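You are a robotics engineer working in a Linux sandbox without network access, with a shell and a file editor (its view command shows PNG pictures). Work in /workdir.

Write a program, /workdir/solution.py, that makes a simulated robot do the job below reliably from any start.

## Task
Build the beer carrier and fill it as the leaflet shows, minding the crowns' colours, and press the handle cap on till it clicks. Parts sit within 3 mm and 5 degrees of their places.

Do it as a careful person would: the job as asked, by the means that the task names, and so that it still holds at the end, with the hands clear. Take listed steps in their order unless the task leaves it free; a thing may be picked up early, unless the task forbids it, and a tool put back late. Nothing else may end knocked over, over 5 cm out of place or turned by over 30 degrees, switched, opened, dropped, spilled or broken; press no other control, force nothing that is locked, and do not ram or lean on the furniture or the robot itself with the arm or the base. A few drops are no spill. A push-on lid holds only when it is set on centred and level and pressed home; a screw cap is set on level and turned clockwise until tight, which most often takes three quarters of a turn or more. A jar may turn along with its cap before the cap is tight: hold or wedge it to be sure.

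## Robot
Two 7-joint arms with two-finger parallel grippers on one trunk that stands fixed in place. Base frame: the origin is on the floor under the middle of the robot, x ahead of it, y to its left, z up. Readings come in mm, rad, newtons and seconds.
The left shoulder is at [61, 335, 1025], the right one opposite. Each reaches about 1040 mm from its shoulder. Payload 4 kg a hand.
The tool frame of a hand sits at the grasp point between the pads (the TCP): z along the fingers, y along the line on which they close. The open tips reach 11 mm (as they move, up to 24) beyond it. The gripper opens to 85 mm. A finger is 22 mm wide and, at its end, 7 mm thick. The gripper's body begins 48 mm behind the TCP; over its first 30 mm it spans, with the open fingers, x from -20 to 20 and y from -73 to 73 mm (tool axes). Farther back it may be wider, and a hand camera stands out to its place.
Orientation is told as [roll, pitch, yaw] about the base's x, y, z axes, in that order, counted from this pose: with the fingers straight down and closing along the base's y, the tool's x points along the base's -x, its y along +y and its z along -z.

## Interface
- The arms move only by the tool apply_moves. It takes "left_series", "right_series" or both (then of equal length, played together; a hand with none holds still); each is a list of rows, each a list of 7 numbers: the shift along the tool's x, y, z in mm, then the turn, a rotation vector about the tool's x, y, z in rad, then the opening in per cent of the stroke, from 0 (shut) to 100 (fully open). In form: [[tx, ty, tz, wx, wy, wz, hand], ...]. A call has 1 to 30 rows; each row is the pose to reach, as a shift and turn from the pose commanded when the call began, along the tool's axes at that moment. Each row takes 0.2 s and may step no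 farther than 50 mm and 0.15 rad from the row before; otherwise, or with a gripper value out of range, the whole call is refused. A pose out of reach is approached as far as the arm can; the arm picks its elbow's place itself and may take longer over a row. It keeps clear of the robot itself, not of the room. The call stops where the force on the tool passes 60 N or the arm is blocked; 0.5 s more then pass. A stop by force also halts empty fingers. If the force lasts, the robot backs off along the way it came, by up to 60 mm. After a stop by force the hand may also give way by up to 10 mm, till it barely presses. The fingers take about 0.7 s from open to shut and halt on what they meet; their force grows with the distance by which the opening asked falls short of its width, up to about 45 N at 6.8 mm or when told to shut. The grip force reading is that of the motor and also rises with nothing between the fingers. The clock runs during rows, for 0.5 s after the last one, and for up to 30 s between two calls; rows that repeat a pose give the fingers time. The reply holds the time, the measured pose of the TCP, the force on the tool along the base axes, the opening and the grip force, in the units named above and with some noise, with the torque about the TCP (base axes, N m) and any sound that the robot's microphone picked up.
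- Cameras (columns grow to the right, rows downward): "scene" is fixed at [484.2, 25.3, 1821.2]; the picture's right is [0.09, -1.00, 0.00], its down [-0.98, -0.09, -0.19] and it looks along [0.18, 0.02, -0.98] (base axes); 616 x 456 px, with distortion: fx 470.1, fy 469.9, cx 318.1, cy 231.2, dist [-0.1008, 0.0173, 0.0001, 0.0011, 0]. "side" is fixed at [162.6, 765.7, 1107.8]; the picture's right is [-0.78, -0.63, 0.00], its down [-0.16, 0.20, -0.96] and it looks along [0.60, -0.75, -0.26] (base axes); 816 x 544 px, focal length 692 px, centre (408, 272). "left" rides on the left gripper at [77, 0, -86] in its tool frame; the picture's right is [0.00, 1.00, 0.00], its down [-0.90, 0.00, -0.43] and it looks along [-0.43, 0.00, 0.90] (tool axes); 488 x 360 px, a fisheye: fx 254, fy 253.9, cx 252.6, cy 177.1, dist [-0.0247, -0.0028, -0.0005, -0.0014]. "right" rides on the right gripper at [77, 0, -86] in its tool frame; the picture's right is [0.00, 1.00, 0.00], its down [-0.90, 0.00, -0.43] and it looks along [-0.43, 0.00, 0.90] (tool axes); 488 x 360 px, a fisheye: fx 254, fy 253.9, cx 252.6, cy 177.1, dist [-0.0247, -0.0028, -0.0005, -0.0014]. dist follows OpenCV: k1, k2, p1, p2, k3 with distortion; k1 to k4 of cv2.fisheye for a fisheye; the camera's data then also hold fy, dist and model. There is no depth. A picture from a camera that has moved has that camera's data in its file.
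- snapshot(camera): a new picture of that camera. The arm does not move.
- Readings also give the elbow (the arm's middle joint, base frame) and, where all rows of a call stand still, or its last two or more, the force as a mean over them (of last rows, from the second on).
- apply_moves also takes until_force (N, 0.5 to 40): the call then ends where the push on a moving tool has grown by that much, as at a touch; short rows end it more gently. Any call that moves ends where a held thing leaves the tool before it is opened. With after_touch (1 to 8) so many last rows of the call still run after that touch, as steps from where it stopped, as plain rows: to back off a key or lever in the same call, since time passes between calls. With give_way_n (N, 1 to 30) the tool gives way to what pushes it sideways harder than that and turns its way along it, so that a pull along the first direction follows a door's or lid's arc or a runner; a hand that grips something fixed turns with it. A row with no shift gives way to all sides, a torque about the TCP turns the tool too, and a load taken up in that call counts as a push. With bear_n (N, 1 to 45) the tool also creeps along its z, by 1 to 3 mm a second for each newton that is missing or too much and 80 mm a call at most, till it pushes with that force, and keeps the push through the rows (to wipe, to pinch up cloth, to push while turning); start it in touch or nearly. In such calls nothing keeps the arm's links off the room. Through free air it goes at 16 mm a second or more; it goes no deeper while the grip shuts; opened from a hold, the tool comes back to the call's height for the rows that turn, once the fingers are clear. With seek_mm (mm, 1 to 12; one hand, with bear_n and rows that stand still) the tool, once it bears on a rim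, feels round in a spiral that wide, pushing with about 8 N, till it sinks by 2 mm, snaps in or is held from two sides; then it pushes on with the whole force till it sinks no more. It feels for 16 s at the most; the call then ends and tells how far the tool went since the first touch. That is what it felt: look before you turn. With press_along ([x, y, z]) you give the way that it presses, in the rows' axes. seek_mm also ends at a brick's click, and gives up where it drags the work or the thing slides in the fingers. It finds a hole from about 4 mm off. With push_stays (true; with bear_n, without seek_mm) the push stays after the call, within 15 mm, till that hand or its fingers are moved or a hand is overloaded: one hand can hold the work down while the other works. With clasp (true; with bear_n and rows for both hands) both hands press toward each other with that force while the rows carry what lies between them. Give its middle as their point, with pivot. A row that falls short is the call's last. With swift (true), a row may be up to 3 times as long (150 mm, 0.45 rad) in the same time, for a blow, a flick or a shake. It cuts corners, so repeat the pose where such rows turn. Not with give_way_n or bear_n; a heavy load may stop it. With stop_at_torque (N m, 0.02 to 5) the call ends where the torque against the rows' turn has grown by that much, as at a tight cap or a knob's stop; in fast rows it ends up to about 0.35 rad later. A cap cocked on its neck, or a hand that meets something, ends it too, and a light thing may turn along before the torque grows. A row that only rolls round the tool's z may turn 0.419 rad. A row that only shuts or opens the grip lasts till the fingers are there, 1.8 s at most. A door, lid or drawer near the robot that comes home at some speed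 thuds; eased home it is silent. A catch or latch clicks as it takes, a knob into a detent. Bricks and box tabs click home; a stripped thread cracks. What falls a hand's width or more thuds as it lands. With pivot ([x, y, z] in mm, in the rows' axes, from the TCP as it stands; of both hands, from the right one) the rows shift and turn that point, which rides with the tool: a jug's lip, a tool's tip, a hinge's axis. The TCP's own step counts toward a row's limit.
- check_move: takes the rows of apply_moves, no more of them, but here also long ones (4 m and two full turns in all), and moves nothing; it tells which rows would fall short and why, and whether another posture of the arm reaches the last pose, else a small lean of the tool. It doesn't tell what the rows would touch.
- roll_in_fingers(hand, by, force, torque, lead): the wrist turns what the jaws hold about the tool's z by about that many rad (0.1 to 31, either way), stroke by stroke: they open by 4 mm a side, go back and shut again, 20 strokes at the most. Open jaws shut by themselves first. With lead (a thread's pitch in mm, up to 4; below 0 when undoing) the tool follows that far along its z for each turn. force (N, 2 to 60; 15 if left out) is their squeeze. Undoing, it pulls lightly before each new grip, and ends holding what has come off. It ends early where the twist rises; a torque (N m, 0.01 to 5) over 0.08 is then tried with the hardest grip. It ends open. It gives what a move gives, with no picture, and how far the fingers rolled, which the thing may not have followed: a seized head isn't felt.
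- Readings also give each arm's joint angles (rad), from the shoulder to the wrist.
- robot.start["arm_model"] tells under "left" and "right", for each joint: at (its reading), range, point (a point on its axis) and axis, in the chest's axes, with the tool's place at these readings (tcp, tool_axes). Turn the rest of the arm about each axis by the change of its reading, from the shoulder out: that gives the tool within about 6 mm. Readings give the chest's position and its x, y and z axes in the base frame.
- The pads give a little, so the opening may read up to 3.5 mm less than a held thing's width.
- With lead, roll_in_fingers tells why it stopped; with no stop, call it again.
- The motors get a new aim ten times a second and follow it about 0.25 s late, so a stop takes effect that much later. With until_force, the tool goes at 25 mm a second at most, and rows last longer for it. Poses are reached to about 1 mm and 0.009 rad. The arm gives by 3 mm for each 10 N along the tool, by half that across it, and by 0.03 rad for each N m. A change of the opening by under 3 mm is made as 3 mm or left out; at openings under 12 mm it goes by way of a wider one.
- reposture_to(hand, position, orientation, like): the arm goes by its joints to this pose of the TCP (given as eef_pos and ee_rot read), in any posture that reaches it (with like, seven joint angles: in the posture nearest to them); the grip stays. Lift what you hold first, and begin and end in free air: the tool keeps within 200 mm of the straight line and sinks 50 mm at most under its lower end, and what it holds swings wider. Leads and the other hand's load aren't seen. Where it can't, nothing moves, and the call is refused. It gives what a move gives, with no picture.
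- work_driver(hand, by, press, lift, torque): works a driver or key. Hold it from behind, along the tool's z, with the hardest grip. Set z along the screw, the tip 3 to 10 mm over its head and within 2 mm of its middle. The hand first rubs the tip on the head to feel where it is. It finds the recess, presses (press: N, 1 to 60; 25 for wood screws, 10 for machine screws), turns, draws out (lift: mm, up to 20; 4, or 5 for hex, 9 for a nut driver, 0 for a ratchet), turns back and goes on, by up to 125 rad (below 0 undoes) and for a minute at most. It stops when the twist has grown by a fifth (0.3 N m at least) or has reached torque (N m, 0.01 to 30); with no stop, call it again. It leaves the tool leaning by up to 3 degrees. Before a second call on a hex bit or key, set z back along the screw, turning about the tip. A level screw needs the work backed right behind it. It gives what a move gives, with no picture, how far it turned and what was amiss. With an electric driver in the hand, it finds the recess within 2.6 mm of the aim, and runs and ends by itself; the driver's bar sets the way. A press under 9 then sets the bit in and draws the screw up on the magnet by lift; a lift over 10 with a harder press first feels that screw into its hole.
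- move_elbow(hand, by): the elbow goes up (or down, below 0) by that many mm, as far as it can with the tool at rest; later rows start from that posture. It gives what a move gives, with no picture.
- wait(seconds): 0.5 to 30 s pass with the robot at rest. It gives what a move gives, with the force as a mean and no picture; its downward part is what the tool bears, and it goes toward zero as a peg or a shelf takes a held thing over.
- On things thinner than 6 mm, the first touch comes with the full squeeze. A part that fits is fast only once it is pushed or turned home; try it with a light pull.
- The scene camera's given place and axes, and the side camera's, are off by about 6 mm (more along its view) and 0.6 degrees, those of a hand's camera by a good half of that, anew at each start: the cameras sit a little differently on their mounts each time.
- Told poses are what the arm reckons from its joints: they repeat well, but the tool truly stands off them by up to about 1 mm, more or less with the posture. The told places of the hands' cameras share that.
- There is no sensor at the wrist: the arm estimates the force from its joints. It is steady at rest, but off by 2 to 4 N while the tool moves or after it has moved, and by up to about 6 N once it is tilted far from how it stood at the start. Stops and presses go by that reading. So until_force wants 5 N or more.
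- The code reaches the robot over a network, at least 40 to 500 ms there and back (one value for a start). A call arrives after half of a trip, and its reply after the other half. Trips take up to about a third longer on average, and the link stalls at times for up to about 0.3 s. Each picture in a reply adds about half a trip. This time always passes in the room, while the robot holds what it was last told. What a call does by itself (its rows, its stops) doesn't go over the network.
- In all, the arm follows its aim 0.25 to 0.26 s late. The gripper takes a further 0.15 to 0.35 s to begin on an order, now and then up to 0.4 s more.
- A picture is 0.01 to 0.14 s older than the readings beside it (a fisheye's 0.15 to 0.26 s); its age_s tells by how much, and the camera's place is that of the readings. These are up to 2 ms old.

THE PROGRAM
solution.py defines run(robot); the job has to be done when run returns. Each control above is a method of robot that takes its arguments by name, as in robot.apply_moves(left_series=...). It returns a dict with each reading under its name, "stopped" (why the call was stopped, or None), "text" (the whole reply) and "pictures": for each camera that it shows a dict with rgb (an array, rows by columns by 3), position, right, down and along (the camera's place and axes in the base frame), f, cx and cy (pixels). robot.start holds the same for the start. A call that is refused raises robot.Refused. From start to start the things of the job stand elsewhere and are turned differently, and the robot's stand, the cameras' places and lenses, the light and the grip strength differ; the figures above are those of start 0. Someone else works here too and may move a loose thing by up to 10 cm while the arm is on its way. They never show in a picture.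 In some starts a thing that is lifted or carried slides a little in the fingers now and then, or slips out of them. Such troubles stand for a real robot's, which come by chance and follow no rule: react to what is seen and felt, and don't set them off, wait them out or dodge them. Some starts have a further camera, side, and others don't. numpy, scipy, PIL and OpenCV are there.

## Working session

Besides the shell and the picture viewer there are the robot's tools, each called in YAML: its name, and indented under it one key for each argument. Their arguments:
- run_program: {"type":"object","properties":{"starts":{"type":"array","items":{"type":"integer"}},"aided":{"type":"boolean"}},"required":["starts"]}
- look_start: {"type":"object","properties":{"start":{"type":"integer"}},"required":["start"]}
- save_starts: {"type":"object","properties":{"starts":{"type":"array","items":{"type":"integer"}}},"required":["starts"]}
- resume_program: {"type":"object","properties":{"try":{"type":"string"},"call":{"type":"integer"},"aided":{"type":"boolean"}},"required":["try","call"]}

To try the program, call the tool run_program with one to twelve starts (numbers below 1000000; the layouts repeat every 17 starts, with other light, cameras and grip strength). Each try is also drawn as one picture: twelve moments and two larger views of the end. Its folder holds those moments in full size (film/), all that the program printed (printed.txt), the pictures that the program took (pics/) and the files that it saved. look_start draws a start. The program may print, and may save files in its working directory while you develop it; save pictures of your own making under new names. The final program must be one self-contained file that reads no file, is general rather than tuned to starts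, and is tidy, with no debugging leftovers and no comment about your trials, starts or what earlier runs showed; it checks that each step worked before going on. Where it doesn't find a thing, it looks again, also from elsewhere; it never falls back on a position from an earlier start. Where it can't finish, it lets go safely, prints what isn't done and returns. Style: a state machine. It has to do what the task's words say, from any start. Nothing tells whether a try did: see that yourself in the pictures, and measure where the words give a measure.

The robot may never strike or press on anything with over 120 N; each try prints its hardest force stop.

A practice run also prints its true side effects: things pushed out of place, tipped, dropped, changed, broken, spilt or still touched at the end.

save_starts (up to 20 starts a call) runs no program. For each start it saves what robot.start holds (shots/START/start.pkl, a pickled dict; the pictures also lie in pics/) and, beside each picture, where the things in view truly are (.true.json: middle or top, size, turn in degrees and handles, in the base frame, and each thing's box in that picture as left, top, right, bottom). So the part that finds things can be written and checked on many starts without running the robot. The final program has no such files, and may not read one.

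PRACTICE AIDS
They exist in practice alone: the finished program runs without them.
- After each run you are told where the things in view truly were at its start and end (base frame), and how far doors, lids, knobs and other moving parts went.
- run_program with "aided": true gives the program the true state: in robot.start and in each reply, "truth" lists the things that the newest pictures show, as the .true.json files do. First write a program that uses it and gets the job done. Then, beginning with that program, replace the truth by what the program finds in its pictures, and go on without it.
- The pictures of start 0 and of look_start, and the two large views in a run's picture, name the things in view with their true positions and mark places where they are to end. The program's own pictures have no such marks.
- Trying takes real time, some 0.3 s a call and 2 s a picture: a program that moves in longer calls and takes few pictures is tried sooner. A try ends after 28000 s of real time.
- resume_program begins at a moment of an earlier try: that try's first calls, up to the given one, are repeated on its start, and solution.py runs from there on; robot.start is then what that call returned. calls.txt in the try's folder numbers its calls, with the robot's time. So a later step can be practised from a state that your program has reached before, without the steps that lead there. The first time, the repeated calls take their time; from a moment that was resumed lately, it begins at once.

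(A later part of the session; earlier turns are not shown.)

run_program:
  starts: [135,136,137,138,139,140,141,142,143,144,145,146]

```text
start 135: the program ran to its end; ended at 1486 s after 721 calls; force stops 0; side effects: none; picture: runs/030_start135/film.png
truly, at the start (base frame, mm): carrier floor middle [692.0, 20.0, 752.0], turned -89.0 degrees; end panel middle [677.0, 437.0, 872.0], turned -2.0 degrees; end panel middle [676.0, 395.0, 872.0], turned -2.0 degrees; side rail middle [675.0, 353.0, 779.0], turned -2.0 degrees; side rail middle [674.0, 314.0, 779.0], turned -2.0 degrees; long divider middle [673.0, 275.0, 779.0], turned -2.0 degrees; cross divider middle [671.0, 236.0, 779.0], turned -2.0 degrees; cross divider middle [670.0, 197.0, 779.0], turned -2.0 degrees; locking peg middle [640.0, -174.0, 772.0], turned -88.0 degrees; locking peg middle [643.0, -226.0, 772.0], turned -88.0 degrees; locking peg middle [645.0, -278.0, 772.0], turned -88.0 degrees; locking peg middle [647.0, -330.0, 772.0], turned -88.0 degrees; stout beer bottle middle [729.0, -185.0, 834.0], turned -138.0 degrees; pale beer bottle middle [733.0, -275.0, 834.0], turned -113.0 degrees; amber beer bottle middle [736.0, -365.0, 834.0], turned -88.0 degrees; pale beer bottle middle [817.0, -182.0, 834.0], turned -63.0 degrees
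truly, at the end (base frame, mm): carrier floor middle [605.0, 15.0, 752.0], turned -90.0 degrees; end panel middle [604.0, 117.0, 863.0], turned 0.0 degrees; end panel middle [605.0, -86.0, 863.0], turned 0.0 degrees; side rail middle [671.0, 16.0, 810.0], turned -90.0 degrees; side rail middle [537.0, 15.0, 810.0], turned -90.0 degrees; long divider middle [604.0, 15.0, 810.0], turned -89.0 degrees; cross divider middle [604.0, 49.0, 810.0], turned 0.0 degrees; cross divider middle [604.0, -18.0, 810.0], turned 0.0 degrees; locking peg middle [641.0, -98.0, 768.0], turned -90.0 degrees; locking peg middle [640.0, 128.0, 768.0], turned -89.0 degrees; locking peg middle [569.0, -98.0, 768.0], turned -90.0 degrees; locking peg middle [568.0, 128.0, 768.0], turned -89.0 degrees; stout beer bottle middle [639.0, 15.0, 849.0], turned -99.0 degrees; pale beer bottle middle [637.0, 82.0, 849.0], turned -55.0 degrees; amber beer bottle middle [639.0, -51.0, 849.0], turned -51.0 degrees; pale beer bottle middle [571.0, -52.0, 849.0], turned -103.0 degrees
slide_on: the end panel does not meet the table where it should

start 136: the program ran to its end; ended at 1539 s after 704 calls; force stops 0; side effects: none; picture: runs/030_start136/film.png
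truly, at the start (base frame, mm): carrier floor middle [673.0, 41.0, 752.0], turned -99.0 degrees; end panel middle [700.0, 459.0, 872.0], turned 3.0 degrees; end panel middle [702.0, 417.0, 872.0], turned 3.0 degrees; side rail middle [703.0, 375.0, 779.0], turned 3.0 degrees; side rail middle [705.0, 336.0, 779.0], turned 3.0 degrees; long divider middle [707.0, 297.0, 779.0], turned 3.0 degrees; cross divider middle [709.0, 258.0, 779.0], turned 3.0 degrees; cross divider middle [710.0, 219.0, 779.0], turned 3.0 degrees; locking peg middle [633.0, -166.0, 772.0], turned -94.0 degrees; locking peg middle [630.0, -218.0, 772.0], turned -94.0 degrees; locking peg middle [627.0, -270.0, 772.0], turned -94.0 degrees; locking peg middle [623.0, -322.0, 772.0], turned -94.0 degrees; stout beer bottle middle [720.0, -187.0, 834.0], turned -144.0 degrees; pale beer bottle middle [714.0, -277.0, 834.0], turned -119.0 degrees; amber beer bottle middle [708.0, -366.0, 834.0], turned -94.0 degrees; pale beer bottle middle [808.0, -193.0, 834.0], turned -69.0 degrees
truly, at the end (base frame, mm): carrier floor middle [601.0, 27.0, 752.0], turned -90.0 degrees; end panel middle [601.0, -75.0, 863.0], turned 0.0 degrees; end panel middle [601.0, 129.0, 864.0], turned 0.0 degrees; side rail middle [668.0, 27.0, 810.0], turned -90.0 degrees; side rail middle [534.0, 28.0, 810.0], turned -90.0 degrees; long divider middle [600.0, 27.0, 810.0], turned -90.0 degrees; cross divider middle [600.0, 61.0, 810.0], turned 0.0 degrees; cross divider middle [600.0, -6.0, 810.0], turned -1.0 degrees; locking peg middle [564.0, -86.0, 768.0], turned -91.0 degrees; locking peg middle [637.0, 140.0, 768.0], turned -90.0 degrees; locking peg middle [636.0, -87.0, 768.0], turned -90.0 degrees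; locking peg middle [566.0, 140.0, 768.0], turned -90.0 degrees; stout beer bottle middle [635.0, 28.0, 849.0], turned -99.0 degrees; pale beer bottle middle [635.0, 93.0, 849.0], turned -34.0 degrees; amber beer bottle middle [634.0, -38.0, 849.0], turned -70.0 degrees; pale beer bottle middle [567.0, -38.0, 849.0], turned -104.0 degrees

start 137: the program ran to its end; ended at 1508 s after 723 calls; force stops 0; side effects: none; picture: runs/030_start137/film.png
truly, at the start (base frame, mm): carrier floor middle [710.0, 34.0, 752.0], turned -85.0 degrees; end panel middle [696.0, 465.0, 872.0], turned -1.0 degrees; end panel middle [696.0, 423.0, 872.0], turned -1.0 degrees; side rail middle [696.0, 381.0, 779.0], turned -1.0 degrees; side rail middle [695.0, 342.0, 779.0], turned -1.0 degrees; long divider middle [695.0, 303.0, 779.0], turned -1.0 degrees; cross divider middle [694.0, 264.0, 779.0], turned -1.0 degrees; cross divider middle [694.0, 225.0, 779.0], turned -1.0 degrees; locking peg middle [628.0, -175.0, 772.0], turned -93.0 degrees; locking peg middle [626.0, -227.0, 772.0], turned -93.0 degrees; locking peg middle [624.0, -279.0, 772.0], turned -93.0 degrees; locking peg middle [621.0, -331.0, 772.0], turned -93.0 degrees; stout beer bottle middle [715.0, -194.0, 834.0], turned -143.0 degrees; pale beer bottle middle [712.0, -284.0, 834.0], turned -118.0 degrees; amber beer bottle middle [708.0, -374.0, 834.0], turned -93.0 degrees; pale beer bottle middle [803.0, -198.0, 834.0], turned -68.0 degrees
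truly, at the end (base frame, mm): carrier floor middle [596.0, 27.0, 752.0], turned -90.0 degrees; end panel middle [597.0, 129.0, 863.0], turned 0.0 degrees; end panel middle [596.0, -74.0, 863.0], turned 0.0 degrees; side rail middle [663.0, 27.0, 810.0], turned -90.0 degrees; side rail middle [529.0, 28.0, 810.0], turned -90.0 degrees; long divider middle [596.0, 28.0, 810.0], turned -90.0 degrees; cross divider middle [596.0, 61.0, 810.0], turned 0.0 degrees; cross divider middle [596.0, -5.0, 810.0], turned 0.0 degrees; locking peg middle [560.0, -86.0, 768.0], turned -91.0 degrees; locking peg middle [633.0, 140.0, 768.0], turned -90.0 degrees; locking peg middle [632.0, -86.0, 768.0], turned -90.0 degrees; locking peg middle [561.0, 140.0, 768.0], turned -90.0 degrees; stout beer bottle middle [630.0, 30.0, 849.0], turned -101.0 degrees; pale beer bottle middle [630.0, 93.0, 849.0], turned -35.0 degrees; amber beer bottle middle [630.0, -36.0, 849.0], turned -68.0 degrees; pale beer bottle middle [564.0, -37.0, 849.0], turned -105.0 degrees
carry: the right arm can't get there

start 138: the program ran to its end; ended at 1849 s after 761 calls; force stops 0; side effects: none; picture: runs/030_start138/film.png
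truly, at the start (base frame, mm): carrier floor middle [687.0, 32.0, 752.0], turned -81.0 degrees; end panel middle [699.0, 462.0, 872.0], turned -1.0 degrees; end panel middle [698.0, 420.0, 872.0], turned -1.0 degrees; side rail middle [697.0, 378.0, 779.0], turned -1.0 degrees; side rail middle [696.0, 339.0, 779.0], turned -1.0 degrees; long divider middle [695.0, 300.0, 779.0], turned -1.0 degrees; cross divider middle [694.0, 261.0, 779.0], turned -1.0 degrees; cross divider middle [693.0, 222.0, 779.0], turned -1.0 degrees; locking peg middle [631.0, -168.0, 772.0], turned -93.0 degrees; locking peg middle [628.0, -220.0, 772.0], turned -93.0 degrees; locking peg middle [625.0, -272.0, 772.0], turned -93.0 degrees; locking peg middle [622.0, -324.0, 772.0], turned -93.0 degrees; stout beer bottle middle [718.0, -188.0, 834.0], turned -143.0 degrees; pale beer bottle middle [713.0, -278.0, 834.0], turned -118.0 degrees; amber beer bottle middle [707.0, -368.0, 834.0], turned -93.0 degrees; pale beer bottle middle [806.0, -193.0, 834.0], turned -68.0 degrees
truly, at the end (base frame, mm): carrier floor middle [601.0, 34.0, 752.0], turned -90.0 degrees; end panel middle [602.0, -69.0, 863.0], turned 0.0 degrees; end panel middle [602.0, 133.0, 864.0], turned 0.0 degrees; side rail middle [535.0, 33.0, 810.0], turned -90.0 degrees; side rail middle [669.0, 33.0, 810.0], turned -90.0 degrees; long divider middle [602.0, 32.0, 810.0], turned -90.0 degrees; cross divider middle [602.0, 66.0, 810.0], turned 0.0 degrees; cross divider middle [602.0, 0.0, 810.0], turned 0.0 degrees; locking peg middle [638.0, -80.0, 768.0], turned -90.0 degrees; locking peg middle [637.0, 147.0, 768.0], turned -90.0 degrees; locking peg middle [566.0, -80.0, 768.0], turned -90.0 degrees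; locking peg middle [566.0, 147.0, 768.0], turned -90.0 degrees; stout beer bottle middle [636.0, 34.0, 849.0], turned -98.0 degrees; pale beer bottle middle [635.0, 99.0, 849.0], turned -53.0 degrees; amber beer bottle middle [636.0, -33.0, 849.0], turned -51.0 degrees; pale beer bottle middle [568.0, -33.0, 849.0], turned -105.0 degrees
set_floor: the floor is not where it was
align: the peg is not where it was

start 139: the program ran to its end; ended at 1588 s after 704 calls; force stops 0; side effects: none; picture: runs/030_start139/film.png
truly, at the start (base frame, mm): carrier floor middle [676.0, 22.0, 752.0], turned -92.0 degrees; end panel middle [725.0, 440.0, 872.0], turned 3.0 degrees; end panel middle [727.0, 398.0, 872.0], turned 3.0 degrees; side rail middle [729.0, 356.0, 779.0], turned 3.0 degrees; side rail middle [730.0, 317.0, 779.0], turned 3.0 degrees; long divider middle [732.0, 278.0, 779.0], turned 3.0 degrees; cross divider middle [734.0, 239.0, 779.0], turned 3.0 degrees; cross divider middle [736.0, 200.0, 779.0], turned 3.0 degrees; locking peg middle [636.0, -167.0, 772.0], turned -93.0 degrees; locking peg middle [633.0, -219.0, 772.0], turned -93.0 degrees; locking peg middle [630.0, -271.0, 772.0], turned -93.0 degrees; locking peg middle [628.0, -323.0, 772.0], turned -93.0 degrees; stout beer bottle middle [723.0, -187.0, 834.0], turned -143.0 degrees; pale beer bottle middle [718.0, -277.0, 834.0], turned -118.0 degrees; amber beer bottle middle [714.0, -366.0, 834.0], turned -93.0 degrees; pale beer bottle middle [811.0, -191.0, 834.0], turned -68.0 degrees
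truly, at the end (base frame, mm): carrier floor middle [604.0, 21.0, 752.0], turned -90.0 degrees; end panel middle [604.0, -80.0, 863.0], turned 0.0 degrees; end panel middle [604.0, 123.0, 863.0], turned 0.0 degrees; side rail middle [537.0, 21.0, 810.0], turned -90.0 degrees; side rail middle [671.0, 22.0, 810.0], turned -90.0 degrees; long divider middle [604.0, 22.0, 810.0], turned -90.0 degrees; cross divider middle [604.0, -11.0, 810.0], turned 0.0 degrees; cross divider middle [604.0, 55.0, 810.0], turned 0.0 degrees; locking peg middle [568.0, -93.0, 768.0], turned -90.0 degrees; locking peg middle [640.0, 134.0, 768.0], turned -90.0 degrees; locking peg middle [640.0, -92.0, 768.0], turned -90.0 degrees; locking peg middle [568.0, 134.0, 768.0], turned -90.0 degrees; stout beer bottle middle [637.0, 23.0, 849.0], turned -99.0 degrees; pale beer bottle middle [637.0, 88.0, 849.0], turned -54.0 degrees; amber beer bottle middle [638.0, -43.0, 849.0], turned -51.0 degrees; pale beer bottle middle [569.0, -44.0, 849.0], turned -105.0 degrees

start 140: the program ran to its end; ended at 1704 s after 720 calls; force stops 0; side effects: none; picture: runs/030_start140/film.png
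truly, at the start (base frame, mm): carrier floor middle [660.0, 44.0, 752.0], turned -81.0 degrees; end panel middle [709.0, 464.0, 872.0], turned 2.0 degrees; end panel middle [711.0, 422.0, 872.0], turned 2.0 degrees; side rail middle [713.0, 380.0, 779.0], turned 2.0 degrees; side rail middle [714.0, 341.0, 779.0], turned 2.0 degrees; long divider middle [716.0, 302.0, 779.0], turned 2.0 degrees; cross divider middle [718.0, 263.0, 779.0], turned 2.0 degrees; cross divider middle [719.0, 224.0, 779.0], turned 2.0 degrees; locking peg middle [617.0, -174.0, 772.0], turned -89.0 degrees; locking peg middle [618.0, -226.0, 772.0], turned -89.0 degrees; locking peg middle [619.0, -278.0, 772.0], turned -89.0 degrees; locking peg middle [620.0, -330.0, 772.0], turned -89.0 degrees; stout beer bottle middle [706.0, -188.0, 834.0], turned -139.0 degrees; pale beer bottle middle [707.0, -278.0, 834.0], turned -114.0 degrees; amber beer bottle middle [708.0, -368.0, 834.0], turned -89.0 degrees; pale beer bottle middle [794.0, -187.0, 834.0], turned -64.0 degrees
truly, at the end (base frame, mm): carrier floor middle [583.0, 24.0, 752.0], turned -90.0 degrees; end panel middle [582.0, 126.0, 864.0], turned 0.0 degrees; end panel middle [584.0, -77.0, 863.0], turned 0.0 degrees; side rail middle [650.0, 25.0, 810.0], turned -90.0 degrees; side rail middle [516.0, 24.0, 810.0], turned -90.0 degrees; long divider middle [583.0, 24.0, 810.0], turned -90.0 degrees; cross divider middle [583.0, 58.0, 810.0], turned 0.0 degrees; cross divider middle [583.0, -9.0, 810.0], turned 0.0 degrees; locking peg middle [620.0, -89.0, 768.0], turned -90.0 degrees; locking peg middle [618.0, 137.0, 768.0], turned -90.0 degrees; locking peg middle [548.0, -90.0, 768.0], turned -89.0 degrees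; locking peg middle [546.0, 137.0, 768.0], turned -90.0 degrees; stout beer bottle middle [617.0, 24.0, 849.0], turned -101.0 degrees; pale beer bottle middle [615.0, 90.0, 849.0], turned -36.0 degrees; amber beer bottle middle [617.0, -42.0, 849.0], turned -48.0 degrees; pale beer bottle middle [550.0, -41.0, 849.0], turned -106.0 degrees

start 141: the program ran to its end; ended at 1582 s after 723 calls; force stops 0; side effects: none; picture: runs/030_start141/film.png
truly, at the start (base frame, mm): carrier floor middle [654.0, 27.0, 752.0], turned -88.0 degrees; end panel middle [676.0, 455.0, 872.0], turned 8.0 degrees; end panel middle [682.0, 414.0, 872.0], turned 8.0 degrees; side rail middle [689.0, 372.0, 779.0], turned 8.0 degrees; side rail middle [694.0, 334.0, 779.0], turned 8.0 degrees; long divider middle [700.0, 295.0, 779.0], turned 8.0 degrees; cross divider middle [706.0, 256.0, 779.0], turned 8.0 degrees; cross divider middle [712.0, 218.0, 779.0], turned 8.0 degrees; locking peg middle [632.0, -170.0, 772.0], turned -90.0 degrees; locking peg middle [632.0, -222.0, 772.0], turned -90.0 degrees; locking peg middle [632.0, -274.0, 772.0], turned -90.0 degrees; locking peg middle [632.0, -326.0, 772.0], turned -90.0 degrees; stout beer bottle middle [720.0, -185.0, 834.0], turned -140.0 degrees; pale beer bottle middle [720.0, -275.0, 834.0], turned -115.0 degrees; amber beer bottle middle [720.0, -365.0, 834.0], turned -90.0 degrees; pale beer bottle middle [808.0, -185.0, 834.0], turned -65.0 degrees
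truly, at the end (base frame, mm): carrier floor middle [594.0, 23.0, 752.0], turned -90.0 degrees; end panel middle [593.0, 124.0, 863.0], turned 0.0 degrees; end panel middle [594.0, -79.0, 863.0], turned 0.0 degrees; side rail middle [661.0, 23.0, 810.0], turned -90.0 degrees; side rail middle [527.0, 23.0, 810.0], turned -90.0 degrees; long divider middle [593.0, 23.0, 810.0], turned -90.0 degrees; cross divider middle [593.0, 56.0, 810.0], turned 0.0 degrees; cross divider middle [594.0, -10.0, 810.0], turned 0.0 degrees; locking peg middle [558.0, -91.0, 768.0], turned -90.0 degrees; locking peg middle [629.0, 136.0, 768.0], turned -89.0 degrees; locking peg middle [630.0, -91.0, 768.0], turned -89.0 degrees; locking peg middle [557.0, 136.0, 768.0], turned -89.0 degrees; stout beer bottle middle [627.0, 23.0, 849.0], turned -100.0 degrees; pale beer bottle middle [626.0, 88.0, 849.0], turned -55.0 degrees; amber beer bottle middle [627.0, -40.0, 849.0], turned -47.0 degrees; pale beer bottle middle [562.0, -45.0, 849.0], turned -103.0 degrees
set_floor: the floor is not where it was

start 142: the program ran to its end; ended at 1541 s after 708 calls; force stops 0; side effects: none; picture: runs/030_start142/film.png
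truly, at the start (base frame, mm): carrier floor middle [656.0, 40.0, 752.0], turned -92.0 degrees; end panel middle [684.0, 454.0, 872.0], turned -1.0 degrees; end panel middle [683.0, 412.0, 872.0], turned -1.0 degrees; side rail middle [683.0, 370.0, 779.0], turned -1.0 degrees; side rail middle [683.0, 331.0, 779.0], turned -1.0 degrees; long divider middle [682.0, 292.0, 779.0], turned -1.0 degrees; cross divider middle [682.0, 253.0, 779.0], turned -1.0 degrees; cross divider middle [681.0, 214.0, 779.0], turned -1.0 degrees; locking peg middle [632.0, -170.0, 772.0], turned -90.0 degrees; locking peg middle [632.0, -222.0, 772.0], turned -90.0 degrees; locking peg middle [632.0, -274.0, 772.0], turned -90.0 degrees; locking peg middle [632.0, -326.0, 772.0], turned -90.0 degrees; stout beer bottle middle [720.0, -185.0, 834.0], turned -140.0 degrees; pale beer bottle middle [720.0, -275.0, 834.0], turned -115.0 degrees; amber beer bottle middle [720.0, -365.0, 834.0], turned -90.0 degrees; pale beer bottle middle [808.0, -185.0, 834.0], turned -65.0 degrees
truly, at the end (base frame, mm): carrier floor middle [597.0, 30.0, 752.0], turned -90.0 degrees; end panel middle [597.0, 132.0, 864.0], turned 0.0 degrees; end panel middle [598.0, -71.0, 864.0], turned 0.0 degrees; side rail middle [665.0, 31.0, 810.0], turned -90.0 degrees; side rail middle [531.0, 31.0, 810.0], turned -90.0 degrees; long divider middle [598.0, 31.0, 810.0], turned -89.0 degrees; cross divider middle [597.0, 64.0, 810.0], turned 0.0 degrees; cross divider middle [598.0, -2.0, 810.0], turned 0.0 degrees; locking peg middle [562.0, -83.0, 768.0], turned -89.0 degrees; locking peg middle [633.0, 144.0, 768.0], turned -91.0 degrees; locking peg middle [634.0, -82.0, 768.0], turned -90.0 degrees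; locking peg middle [561.0, 143.0, 768.0], turned -91.0 degrees; stout beer bottle middle [631.0, 31.0, 849.0], turned -100.0 degrees; pale beer bottle middle [632.0, 96.0, 849.0], turned -55.0 degrees; amber beer bottle middle [631.0, -36.0, 849.0], turned -52.0 degrees; pale beer bottle middle [565.0, -35.0, 849.0], turned -108.0 degrees

start 143: the program ran to its end; ended at 1797 s after 824 calls; force stops 0; side effects: none; picture: runs/030_start143/film.png
truly, at the start (base frame, mm): carrier floor middle [672.0, 23.0, 752.0], turned -92.0 degrees; end panel middle [692.0, 450.0, 872.0], turned 7.0 degrees; end panel middle [698.0, 409.0, 872.0], turned 7.0 degrees; side rail middle [703.0, 367.0, 779.0], turned 7.0 degrees; side rail middle [708.0, 328.0, 779.0], turned 7.0 degrees; long divider middle [713.0, 290.0, 779.0], turned 7.0 degrees; cross divider middle [718.0, 251.0, 779.0], turned 7.0 degrees; cross divider middle [724.0, 212.0, 779.0], turned 7.0 degrees; locking peg middle [629.0, -174.0, 772.0], turned -95.0 degrees; locking peg middle [625.0, -225.0, 772.0], turned -95.0 degrees; locking peg middle [620.0, -277.0, 772.0], turned -95.0 degrees; locking peg middle [616.0, -329.0, 772.0], turned -95.0 degrees; stout beer bottle middle [716.0, -196.0, 834.0], turned -145.0 degrees; pale beer bottle middle [708.0, -286.0, 834.0], turned -120.0 degrees; amber beer bottle middle [700.0, -375.0, 834.0], turned -95.0 degrees; pale beer bottle middle [803.0, -204.0, 834.0], turned -70.0 degrees
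truly, at the end (base frame, mm): carrier floor middle [595.0, 19.0, 752.0], turned -91.0 degrees; end panel middle [596.0, 121.0, 863.0], turned -1.0 degrees; end panel middle [594.0, -83.0, 863.0], turned -1.0 degrees; side rail middle [662.0, 18.0, 810.0], turned -91.0 degrees; side rail middle [528.0, 20.0, 810.0], turned 89.0 degrees; long divider middle [594.0, 20.0, 810.0], turned -90.0 degrees; cross divider middle [595.0, 53.0, 810.0], turned -1.0 degrees; cross divider middle [594.0, -13.0, 810.0], turned -1.0 degrees; locking peg middle [557.0, -94.0, 768.0], turned -91.0 degrees; locking peg middle [632.0, 131.0, 768.0], turned -89.0 degrees; locking peg middle [629.0, -95.0, 768.0], turned -91.0 degrees; locking peg middle [560.0, 132.0, 768.0], turned -90.0 degrees; stout beer bottle middle [629.0, 20.0, 849.0], turned -99.0 degrees; pale beer bottle middle [629.0, 85.0, 849.0], turned -35.0 degrees; amber beer bottle middle [628.0, -47.0, 849.0], turned -73.0 degrees; pale beer bottle middle [561.0, -46.0, 849.0], turned -102.0 degrees
fetch: the side rail slipped out of the left hand
fetch: the side rail is not where it was
fetch: the fingers met something on their way in
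fetch: the side rail can't be gripped
fetch: the fingers met something on their way in
fetch: the side rail can't be gripped
choose: the side rail has yet to change hands

start 144: the program ran to its end; ended at 1531 s after 711 calls; force stops 0; side effects: none; picture: runs/030_start144/film.png
truly, at the start (base frame, mm): carrier floor middle [713.0, 23.0, 752.0], turned -87.0 degrees; end panel middle [670.0, 452.0, 872.0], turned 6.0 degrees; end panel middle [674.0, 410.0, 872.0], turned 6.0 degrees; side rail middle [679.0, 369.0, 779.0], turned 6.0 degrees; side rail middle [682.0, 330.0, 779.0], turned 6.0 degrees; long divider middle [686.0, 291.0, 779.0], turned 6.0 degrees; cross divider middle [690.0, 252.0, 779.0], turned 6.0 degrees; cross divider middle [694.0, 213.0, 779.0], turned 6.0 degrees; locking peg middle [633.0, -173.0, 772.0], turned -90.0 degrees; locking peg middle [633.0, -225.0, 772.0], turned -90.0 degrees; locking peg middle [632.0, -277.0, 772.0], turned -90.0 degrees; locking peg middle [632.0, -329.0, 772.0], turned -90.0 degrees; stout beer bottle middle [721.0, -188.0, 834.0], turned -140.0 degrees; pale beer bottle middle [720.0, -278.0, 834.0], turned -115.0 degrees; amber beer bottle middle [720.0, -368.0, 834.0], turned -90.0 degrees; pale beer bottle middle [809.0, -189.0, 834.0], turned -65.0 degrees
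truly, at the end (base frame, mm): carrier floor middle [602.0, 16.0, 752.0], turned -90.0 degrees; end panel middle [601.0, 118.0, 863.0], turned 0.0 degrees; end panel middle [603.0, -85.0, 864.0], turned 0.0 degrees; side rail middle [669.0, 17.0, 810.0], turned -89.0 degrees; side rail middle [535.0, 16.0, 810.0], turned -89.0 degrees; long divider middle [601.0, 17.0, 810.0], turned -89.0 degrees; cross divider middle [601.0, 50.0, 810.0], turned 0.0 degrees; cross divider middle [602.0, -17.0, 810.0], turned 0.0 degrees; locking peg middle [638.0, -97.0, 768.0], turned -90.0 degrees; locking peg middle [637.0, 130.0, 768.0], turned -91.0 degrees; locking peg middle [566.0, -97.0, 768.0], turned -90.0 degrees; locking peg middle [565.0, 129.0, 768.0], turned -91.0 degrees; stout beer bottle middle [636.0, 16.0, 849.0], turned -100.0 degrees; pale beer bottle middle [635.0, 82.0, 849.0], turned -54.0 degrees; amber beer bottle middle [637.0, -50.0, 849.0], turned -45.0 degrees; pale beer bottle middle [570.0, -51.0, 849.0], turned -101.0 degrees

start 145: the program ran to its end; ended at 1687 s after 715 calls; force stops 0; side effects: none; picture: runs/030_start145/film.png
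truly, at the start (base frame, mm): carrier floor middle [640.0, 16.0, 752.0], turned -95.0 degrees; end panel middle [713.0, 440.0, 872.0], turned 2.0 degrees; end panel middle [715.0, 398.0, 872.0], turned 2.0 degrees; side rail middle [716.0, 356.0, 779.0], turned 2.0 degrees; side rail middle [717.0, 317.0, 779.0], turned 2.0 degrees; long divider middle [718.0, 278.0, 779.0], turned 2.0 degrees; cross divider middle [719.0, 239.0, 779.0], turned 2.0 degrees; cross divider middle [720.0, 200.0, 779.0], turned 2.0 degrees; locking peg middle [638.0, -175.0, 772.0], turned -89.0 degrees; locking peg middle [639.0, -227.0, 772.0], turned -89.0 degrees; locking peg middle [640.0, -279.0, 772.0], turned -89.0 degrees; locking peg middle [640.0, -331.0, 772.0], turned -89.0 degrees; stout beer bottle middle [726.0, -189.0, 834.0], turned -139.0 degrees; pale beer bottle middle [728.0, -279.0, 834.0], turned -114.0 degrees; amber beer bottle middle [729.0, -369.0, 834.0], turned -89.0 degrees; pale beer bottle middle [814.0, -187.0, 834.0], turned -64.0 degrees
truly, at the end (base frame, mm): carrier floor middle [602.0, 12.0, 752.0], turned -91.0 degrees; end panel middle [602.0, -90.0, 863.0], turned -1.0 degrees; end panel middle [603.0, 114.0, 863.0], turned 0.0 degrees; side rail middle [670.0, 12.0, 810.0], turned -90.0 degrees; side rail middle [536.0, 13.0, 810.0], turned -90.0 degrees; long divider middle [602.0, 12.0, 810.0], turned -90.0 degrees; cross divider middle [603.0, 45.0, 810.0], turned -1.0 degrees; cross divider middle [602.0, -21.0, 810.0], turned -1.0 degrees; locking peg middle [565.0, -101.0, 768.0], turned -90.0 degrees; locking peg middle [639.0, 125.0, 768.0], turned -91.0 degrees; locking peg middle [637.0, -102.0, 768.0], turned -91.0 degrees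; locking peg middle [568.0, 126.0, 768.0], turned -91.0 degrees; stout beer bottle middle [636.0, 11.0, 849.0], turned -101.0 degrees; pale beer bottle middle [636.0, 79.0, 849.0], turned -54.0 degrees; amber beer bottle middle [636.0, -54.0, 849.0], turned -48.0 degrees; pale beer bottle middle [570.0, -53.0, 849.0], turned -99.0 degrees
fetch: the bottle slipped out of the right hand

start 146: the program ran to its end; ended at 1665 s after 710 calls; force stops 0; side effects: none; picture: runs/030_start146/film.png
truly, at the start (base frame, mm): carrier floor middle [660.0, 24.0, 752.0], turned -107.0 degrees; end panel middle [693.0, 451.0, 872.0], turned 1.0 degrees; end panel middle [694.0, 409.0, 872.0], turned 1.0 degrees; side rail middle [694.0, 367.0, 779.0], turned 1.0 degrees; side rail middle [695.0, 328.0, 779.0], turned 1.0 degrees; long divider middle [695.0, 289.0, 779.0], turned 1.0 degrees; cross divider middle [696.0, 250.0, 779.0], turned 1.0 degrees; cross divider middle [696.0, 211.0, 779.0], turned 1.0 degrees; locking peg middle [616.0, -174.0, 772.0], turned -90.0 degrees; locking peg middle [617.0, -226.0, 772.0], turned -90.0 degrees; locking peg middle [617.0, -278.0, 772.0], turned -90.0 degrees; locking peg middle [617.0, -330.0, 772.0], turned -90.0 degrees; stout beer bottle middle [705.0, -188.0, 834.0], turned -140.0 degrees; pale beer bottle middle [705.0, -278.0, 834.0], turned -115.0 degrees; amber beer bottle middle [706.0, -368.0, 834.0], turned -90.0 degrees; pale beer bottle middle [793.0, -188.0, 834.0], turned -65.0 degrees
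truly, at the end (base frame, mm): carrier floor middle [583.0, 21.0, 752.0], turned -90.0 degrees; end panel middle [583.0, 123.0, 863.0], turned 0.0 degrees; end panel middle [583.0, -81.0, 863.0], turned 0.0 degrees; side rail middle [649.0, 21.0, 810.0], turned -90.0 degrees; side rail middle [515.0, 21.0, 810.0], turned -90.0 degrees; long divider middle [582.0, 21.0, 810.0], turned -90.0 degrees; cross divider middle [583.0, 54.0, 810.0], turned 0.0 degrees; cross divider middle [582.0, -11.0, 810.0], turned 0.0 degrees; locking peg middle [547.0, -92.0, 768.0], turned -90.0 degrees; locking peg middle [619.0, 134.0, 768.0], turned -90.0 degrees; locking peg middle [619.0, -92.0, 768.0], turned -90.0 degrees; locking peg middle [547.0, 134.0, 768.0], turned -90.0 degrees; stout beer bottle middle [617.0, 22.0, 849.0], turned -100.0 degrees; pale beer bottle middle [616.0, 88.0, 849.0], turned -32.0 degrees; amber beer bottle middle [616.0, -43.0, 849.0], turned -47.0 degrees; pale beer bottle middle [550.0, -46.0, 849.0], turned -105.0 degrees
```

```bash
cd /workdir; cat dev/ends.py; python dev/ends.py 030; ls runs/030_start135 runs/030_start135/film; for s in runs/030_start*; do echo $s; cat $s/printed.txt | head -12; grep -ci 'click\|snap' $s/calls.txt; done
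```

```text
"""python ends.py run: the two last hand pictures of each start, cropped, to v/a.png"""
import cv2,glob,sys,numpy as np,os
ims=[]
for d in sorted(glob.glob(f'/workdir/runs/{sys.argv[1]}_start*')):
    fs=sorted(glob.glob(d+'/pics/*.png'),key=lambda f:int(os.path.basename(f).split('_')[0]))[-2:]
    for f in fs:
        im=cv2.imread(f)[::-1,::-1][70:310,114:374]; im=cv2.resize(im,(325,300),interpolation=cv2.INTER_CUBIC)
        cv2.putText(im,d.split('start')[-1]+f[-9:-4],(5,18),0,.6,(0,255,255),2); ims.append(im)
while len(ims)%6: ims.append(np.zeros_like(ims[0]))
cv2.imwrite('/workdir/v/a.png',np.vstack([np.hstack(ims[i:i+6]) for i in range(0,len(ims),6)]))
runs/030_start135:
calls.txt
film
film.png
pics
printed.txt
solution.py

runs/030_start135/film:
00_0s.png
01_52s.png
02_103s.png
03_145s.png
04_240s.png
05_338s.png
06_525s.png
07_723s.png
08_892s.png
09_1044s.png
10_1295s.png
11_1486s.png
runs/030_start135
slide_on: the end panel does not meet the table where it should
141
runs/030_start136
137
runs/030_start137
carry: the right arm can't get there
139
runs/030_start138
set_floor: the floor is not where it was
align: the peg is not where it was
147
runs/030_start139
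137
runs/030_start140
137
runs/030_start141
set_floor: the floor is not where it was
140
runs/030_start142
137
runs/030_start143
fetch: the side rail slipped out of the left hand
fetch: the side rail is not where it was
fetch: the fingers met something on their way in
fetch: the side rail can't be gripped
fetch: the fingers met something on their way in
fetch: the side rail can't be gripped
choose: the side rail has yet to change hands
157
runs/030_start144
137
runs/030_start145
fetch: the bottle slipped out of the right hand
138
runs/030_start146
137
```

View /workdir/v/a.png

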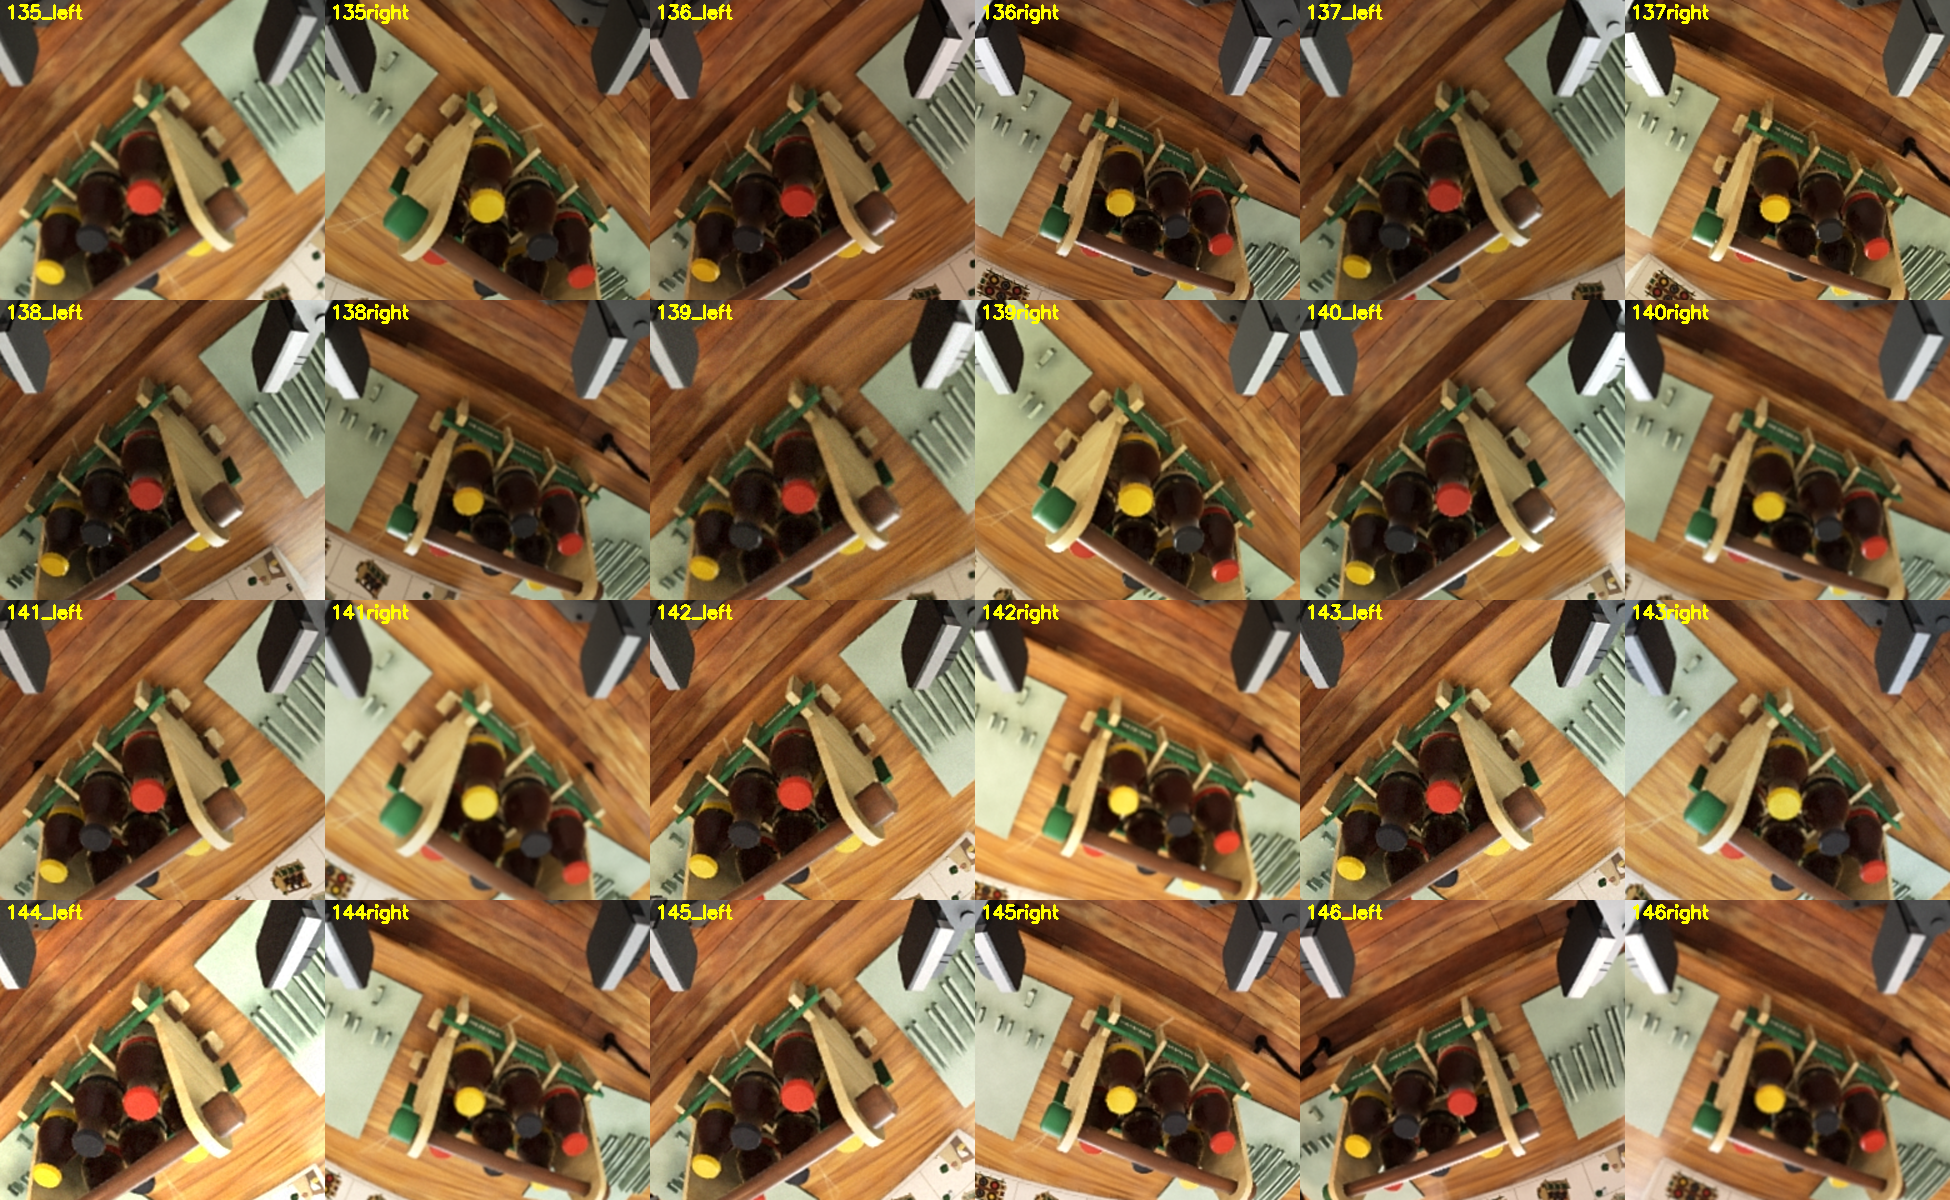

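```bash
cd /workdir; head -c 900 runs/030_start143/calls.txt; echo; for s in runs/030_start*; do echo "== $s"; grep -i 'thud\|click\|crack\|left the\|leaves\|slip' $s/calls.txt | cut -c1-220 | head -8; done; python - <<'E'
import cv2,glob,os,numpy as np
ims=[]
for s in (143,144):
    fs=sorted(glob.glob(f'/workdir/runs/030_start{s}/pics/*.png'),key=lambda f:int(os.path.basename(f).split('_')[0]))[-2:]
    im=cv2.imread(fs[-1])[::-1,::-1][110:300,150:380]; ims.append(cv2.resize(im,None,fx=3.5,fy=3.5,interpolation=cv2.INTER_CUBIC))
cv2.imwrite('/workdir/v/b.png',np.hstack(ims))
E
```

```text
1 3.6 s reposture_to
2 7.0 s reposture_to
3 10.4 s reposture_to
4 13.9 s reposture_to
5 15.0 s wait
6 15.1 s snapshot
7 18.4 s reposture_to
8 21.6 s reposture_to
9 25.2 s reposture_to
10 28.8 s reposture_to
11 29.9 s wait
12 30.0 s snapshot
13 45.5 s apply_moves
14 49.5 s reposture_to
15 50.6 s wait
16 50.7 s snapshot
17 53.7 s apply_moves
18 55.3 s apply_moves
19 58.8 s apply_moves
20 60.2 s apply_moves
21 61.4 s apply_moves
22 62.5 s wait
23 62.6 s snapshot
24 64.3 s apply_moves
25 66.1 s reposture_to
26 67.2 s wait
27 67.3 s snapshot
28 70.1 s reposture_to
29 72.2 s reposture_to
30 76.2 s reposture_to
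31 77.3 s wait
32 77.4 s snapshot
33 81.4 s reposture_to
34 84.8 s reposture_to
35 88.0 s reposture_to
36 89.1 s wait
37 89.2 s snapshot
38 92.5 s reposture_to
39 95.1 s reposture_to
40 97.6 s reposture_to
41 100.2 s reposture_to
42 101.3 s wait
43 101.4 s snapshot
44 104.5 s reposture_t
== runs/030_start135
== runs/030_start136
== runs/030_start137
== runs/030_start138
== runs/030_start139
== runs/030_start140
== runs/030_start141
== runs/030_start142
== runs/030_start143
== runs/030_start144
== runs/030_start145
== runs/030_start146
```

View /workdir/v/b.png

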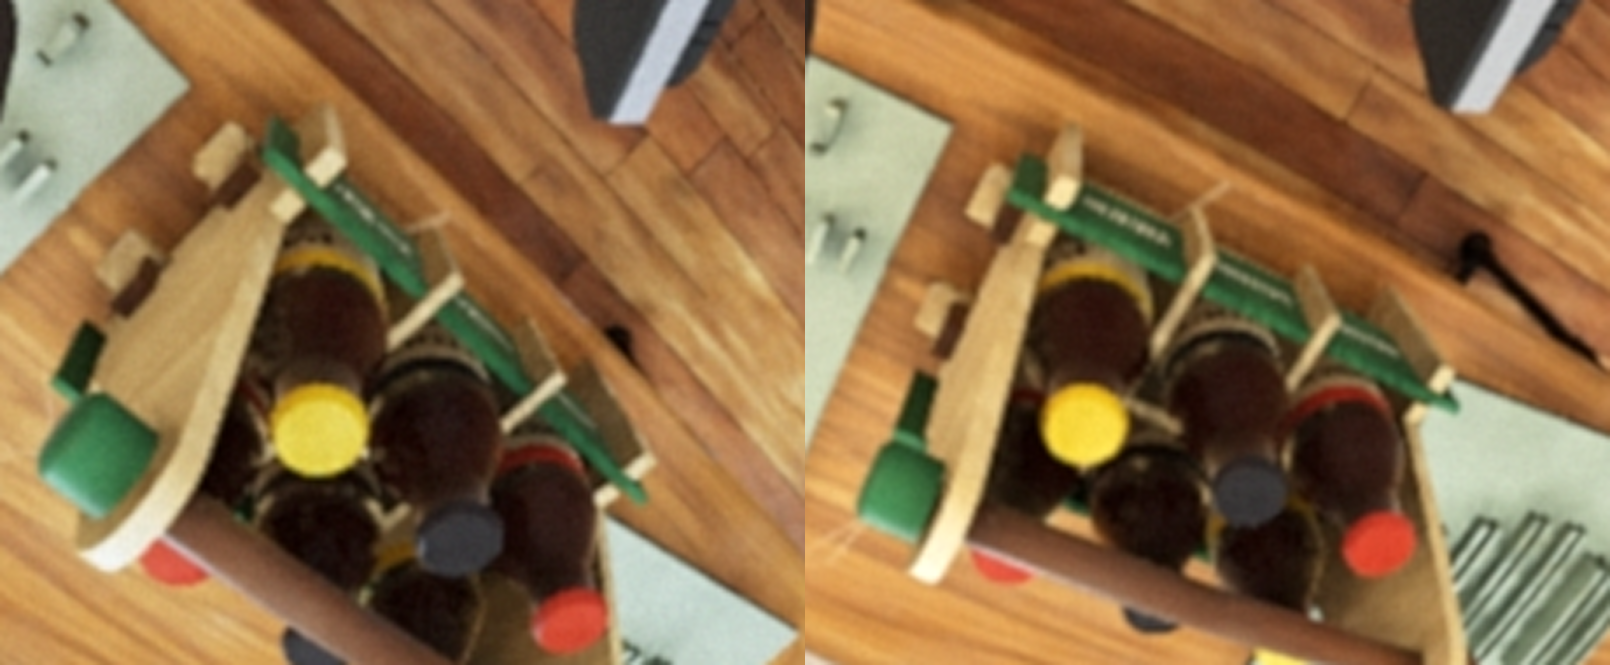

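View /workdir/runs/030_start143/film.png

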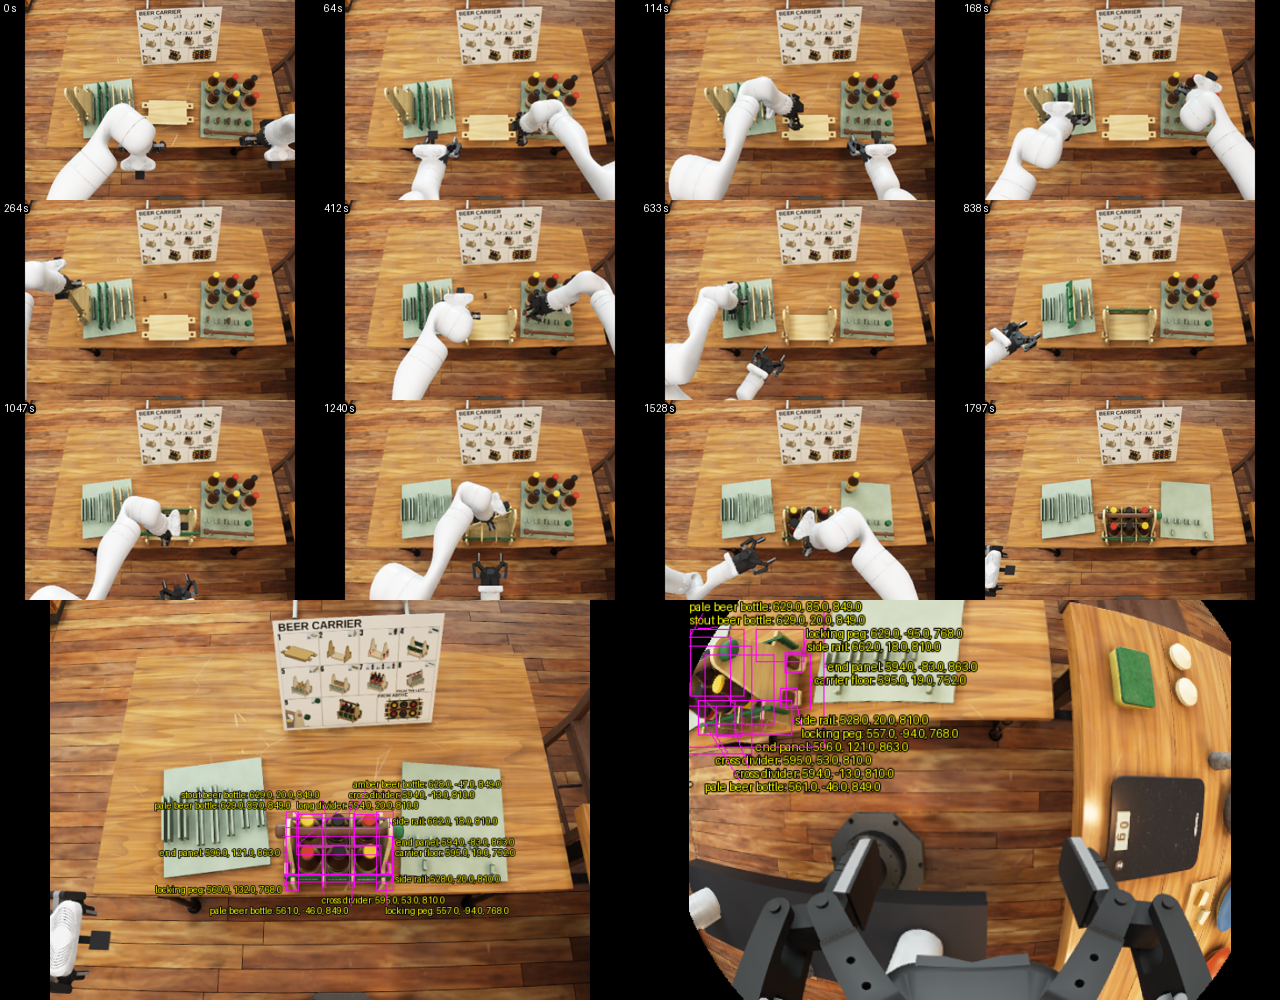

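```bash
cd /workdir; cmp solution.py runs/030_start146/solution.py && echo same-as-run; grep -n '^import\|^from' solution.py; grep -nE 'open\(|pickle|truth|imwrite|imread|/workdir|sys\.path|harness|TODO|XXX|debug' solution.py; echo ---comments; grep -nE '^\s*#|  # ' solution.py | grep -v -- '-----' | cut -c1-170; echo ---words; grep -niE '\b(trial runs?|start [0-9]+|earlier run|practice|layout)\b' solution.py; head -16 solution.py; python - <<'E'
import ast,re
src=open('/workdir/solution.py').read(); t=ast.parse(src)
names=[n.name for n in ast.walk(t) if isinstance(n,(ast.FunctionDef,ast.ClassDef))]
names+=[x.id for n in t.body if isinstance(n,ast.Assign) for tg in n.targets for x in ast.walk(tg) if isinstance(x,ast.Name)]
names+=[(a.asname or a.name).split('.')[0] for n in t.body if isinstance(n,(ast.Import,ast.ImportFrom)) for a in n.names]
print('unused:',[n for n in set(names) if len(re.findall(r'\b'+n+r'\b',src))<2])
E
ls runs/030_start138/film
```

```text
same-as-run
3:import collections
4:import contextlib
5:import copy
6:import enum
7:import functools
8:import itertools
9:import math
11:import cv2
12:import numpy as np
13:from scipy.sparse.csgraph import dijkstra
14:from scipy.spatial.distance import cdist
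15:from scipy.spatial.transform import Rotation
---comments
19:# Poses (4 x 4 matrices, mm) and cameras
177:# Solids: every thing is a union of extruded or turned outlines
452:# The kit's parts and the gripper
558:# Fitting solids to the edges in pictures
869:# Arms: kinematics, clearance and moves
1041:    # -- clearance --
1192:    # -- moves --
1312:# How the parts are handled, and the leaflet's steps
1315:# Of each kind: its usual grips, grips for when it lies anyhow (pinches), how much wider the fingers open (slack),
1316:# how far it is lifted off its tray, how it can be out of its seat (play), and from how far above that seat it can
1317:# only go home (engaged).
1528:# The scene: where the things are, as the hand cameras tell
1534:# How a part may have come to rest: on one of its sides, or leaning on something.
1775:# Planning: which arm takes which part, and by which grip
1881:# The job as a state machine
1930:        self.shaken = False  # whether the end panels may have left their seats
1932:        self.pressing = None  # the arm that holds the floor down
1933:        self.lost = None  # the floor, rack or mat that is being searched for
1934:        self.origin = None  # where the part in hand was taken from
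1935:        self.felt = self.proofs = None  # where the part was let go, and the views of it so far
1996:    # -- getting about --
2052:    # -- finding the kit --
2187:    # -- one part after the other --
---words
"""Builds the beer carrier, fills it as the leaflet shows and presses the handle's cap on."""

import collections
import contextlib
import copy
import enum
import functools
import itertools
import math

import cv2
import numpy as np
from scipy.sparse.csgraph import dijkstra
from scipy.spatial.distance import cdist
from scipy.spatial.transform import Rotation

unused: []
00_0s.png
01_60s.png
02_111s.png
03_183s.png
04_296s.png
05_452s.png
06_622s.png
07_816s.png
08_1008s.png
09_1244s.png
10_1541s.png
11_1849s.png
```

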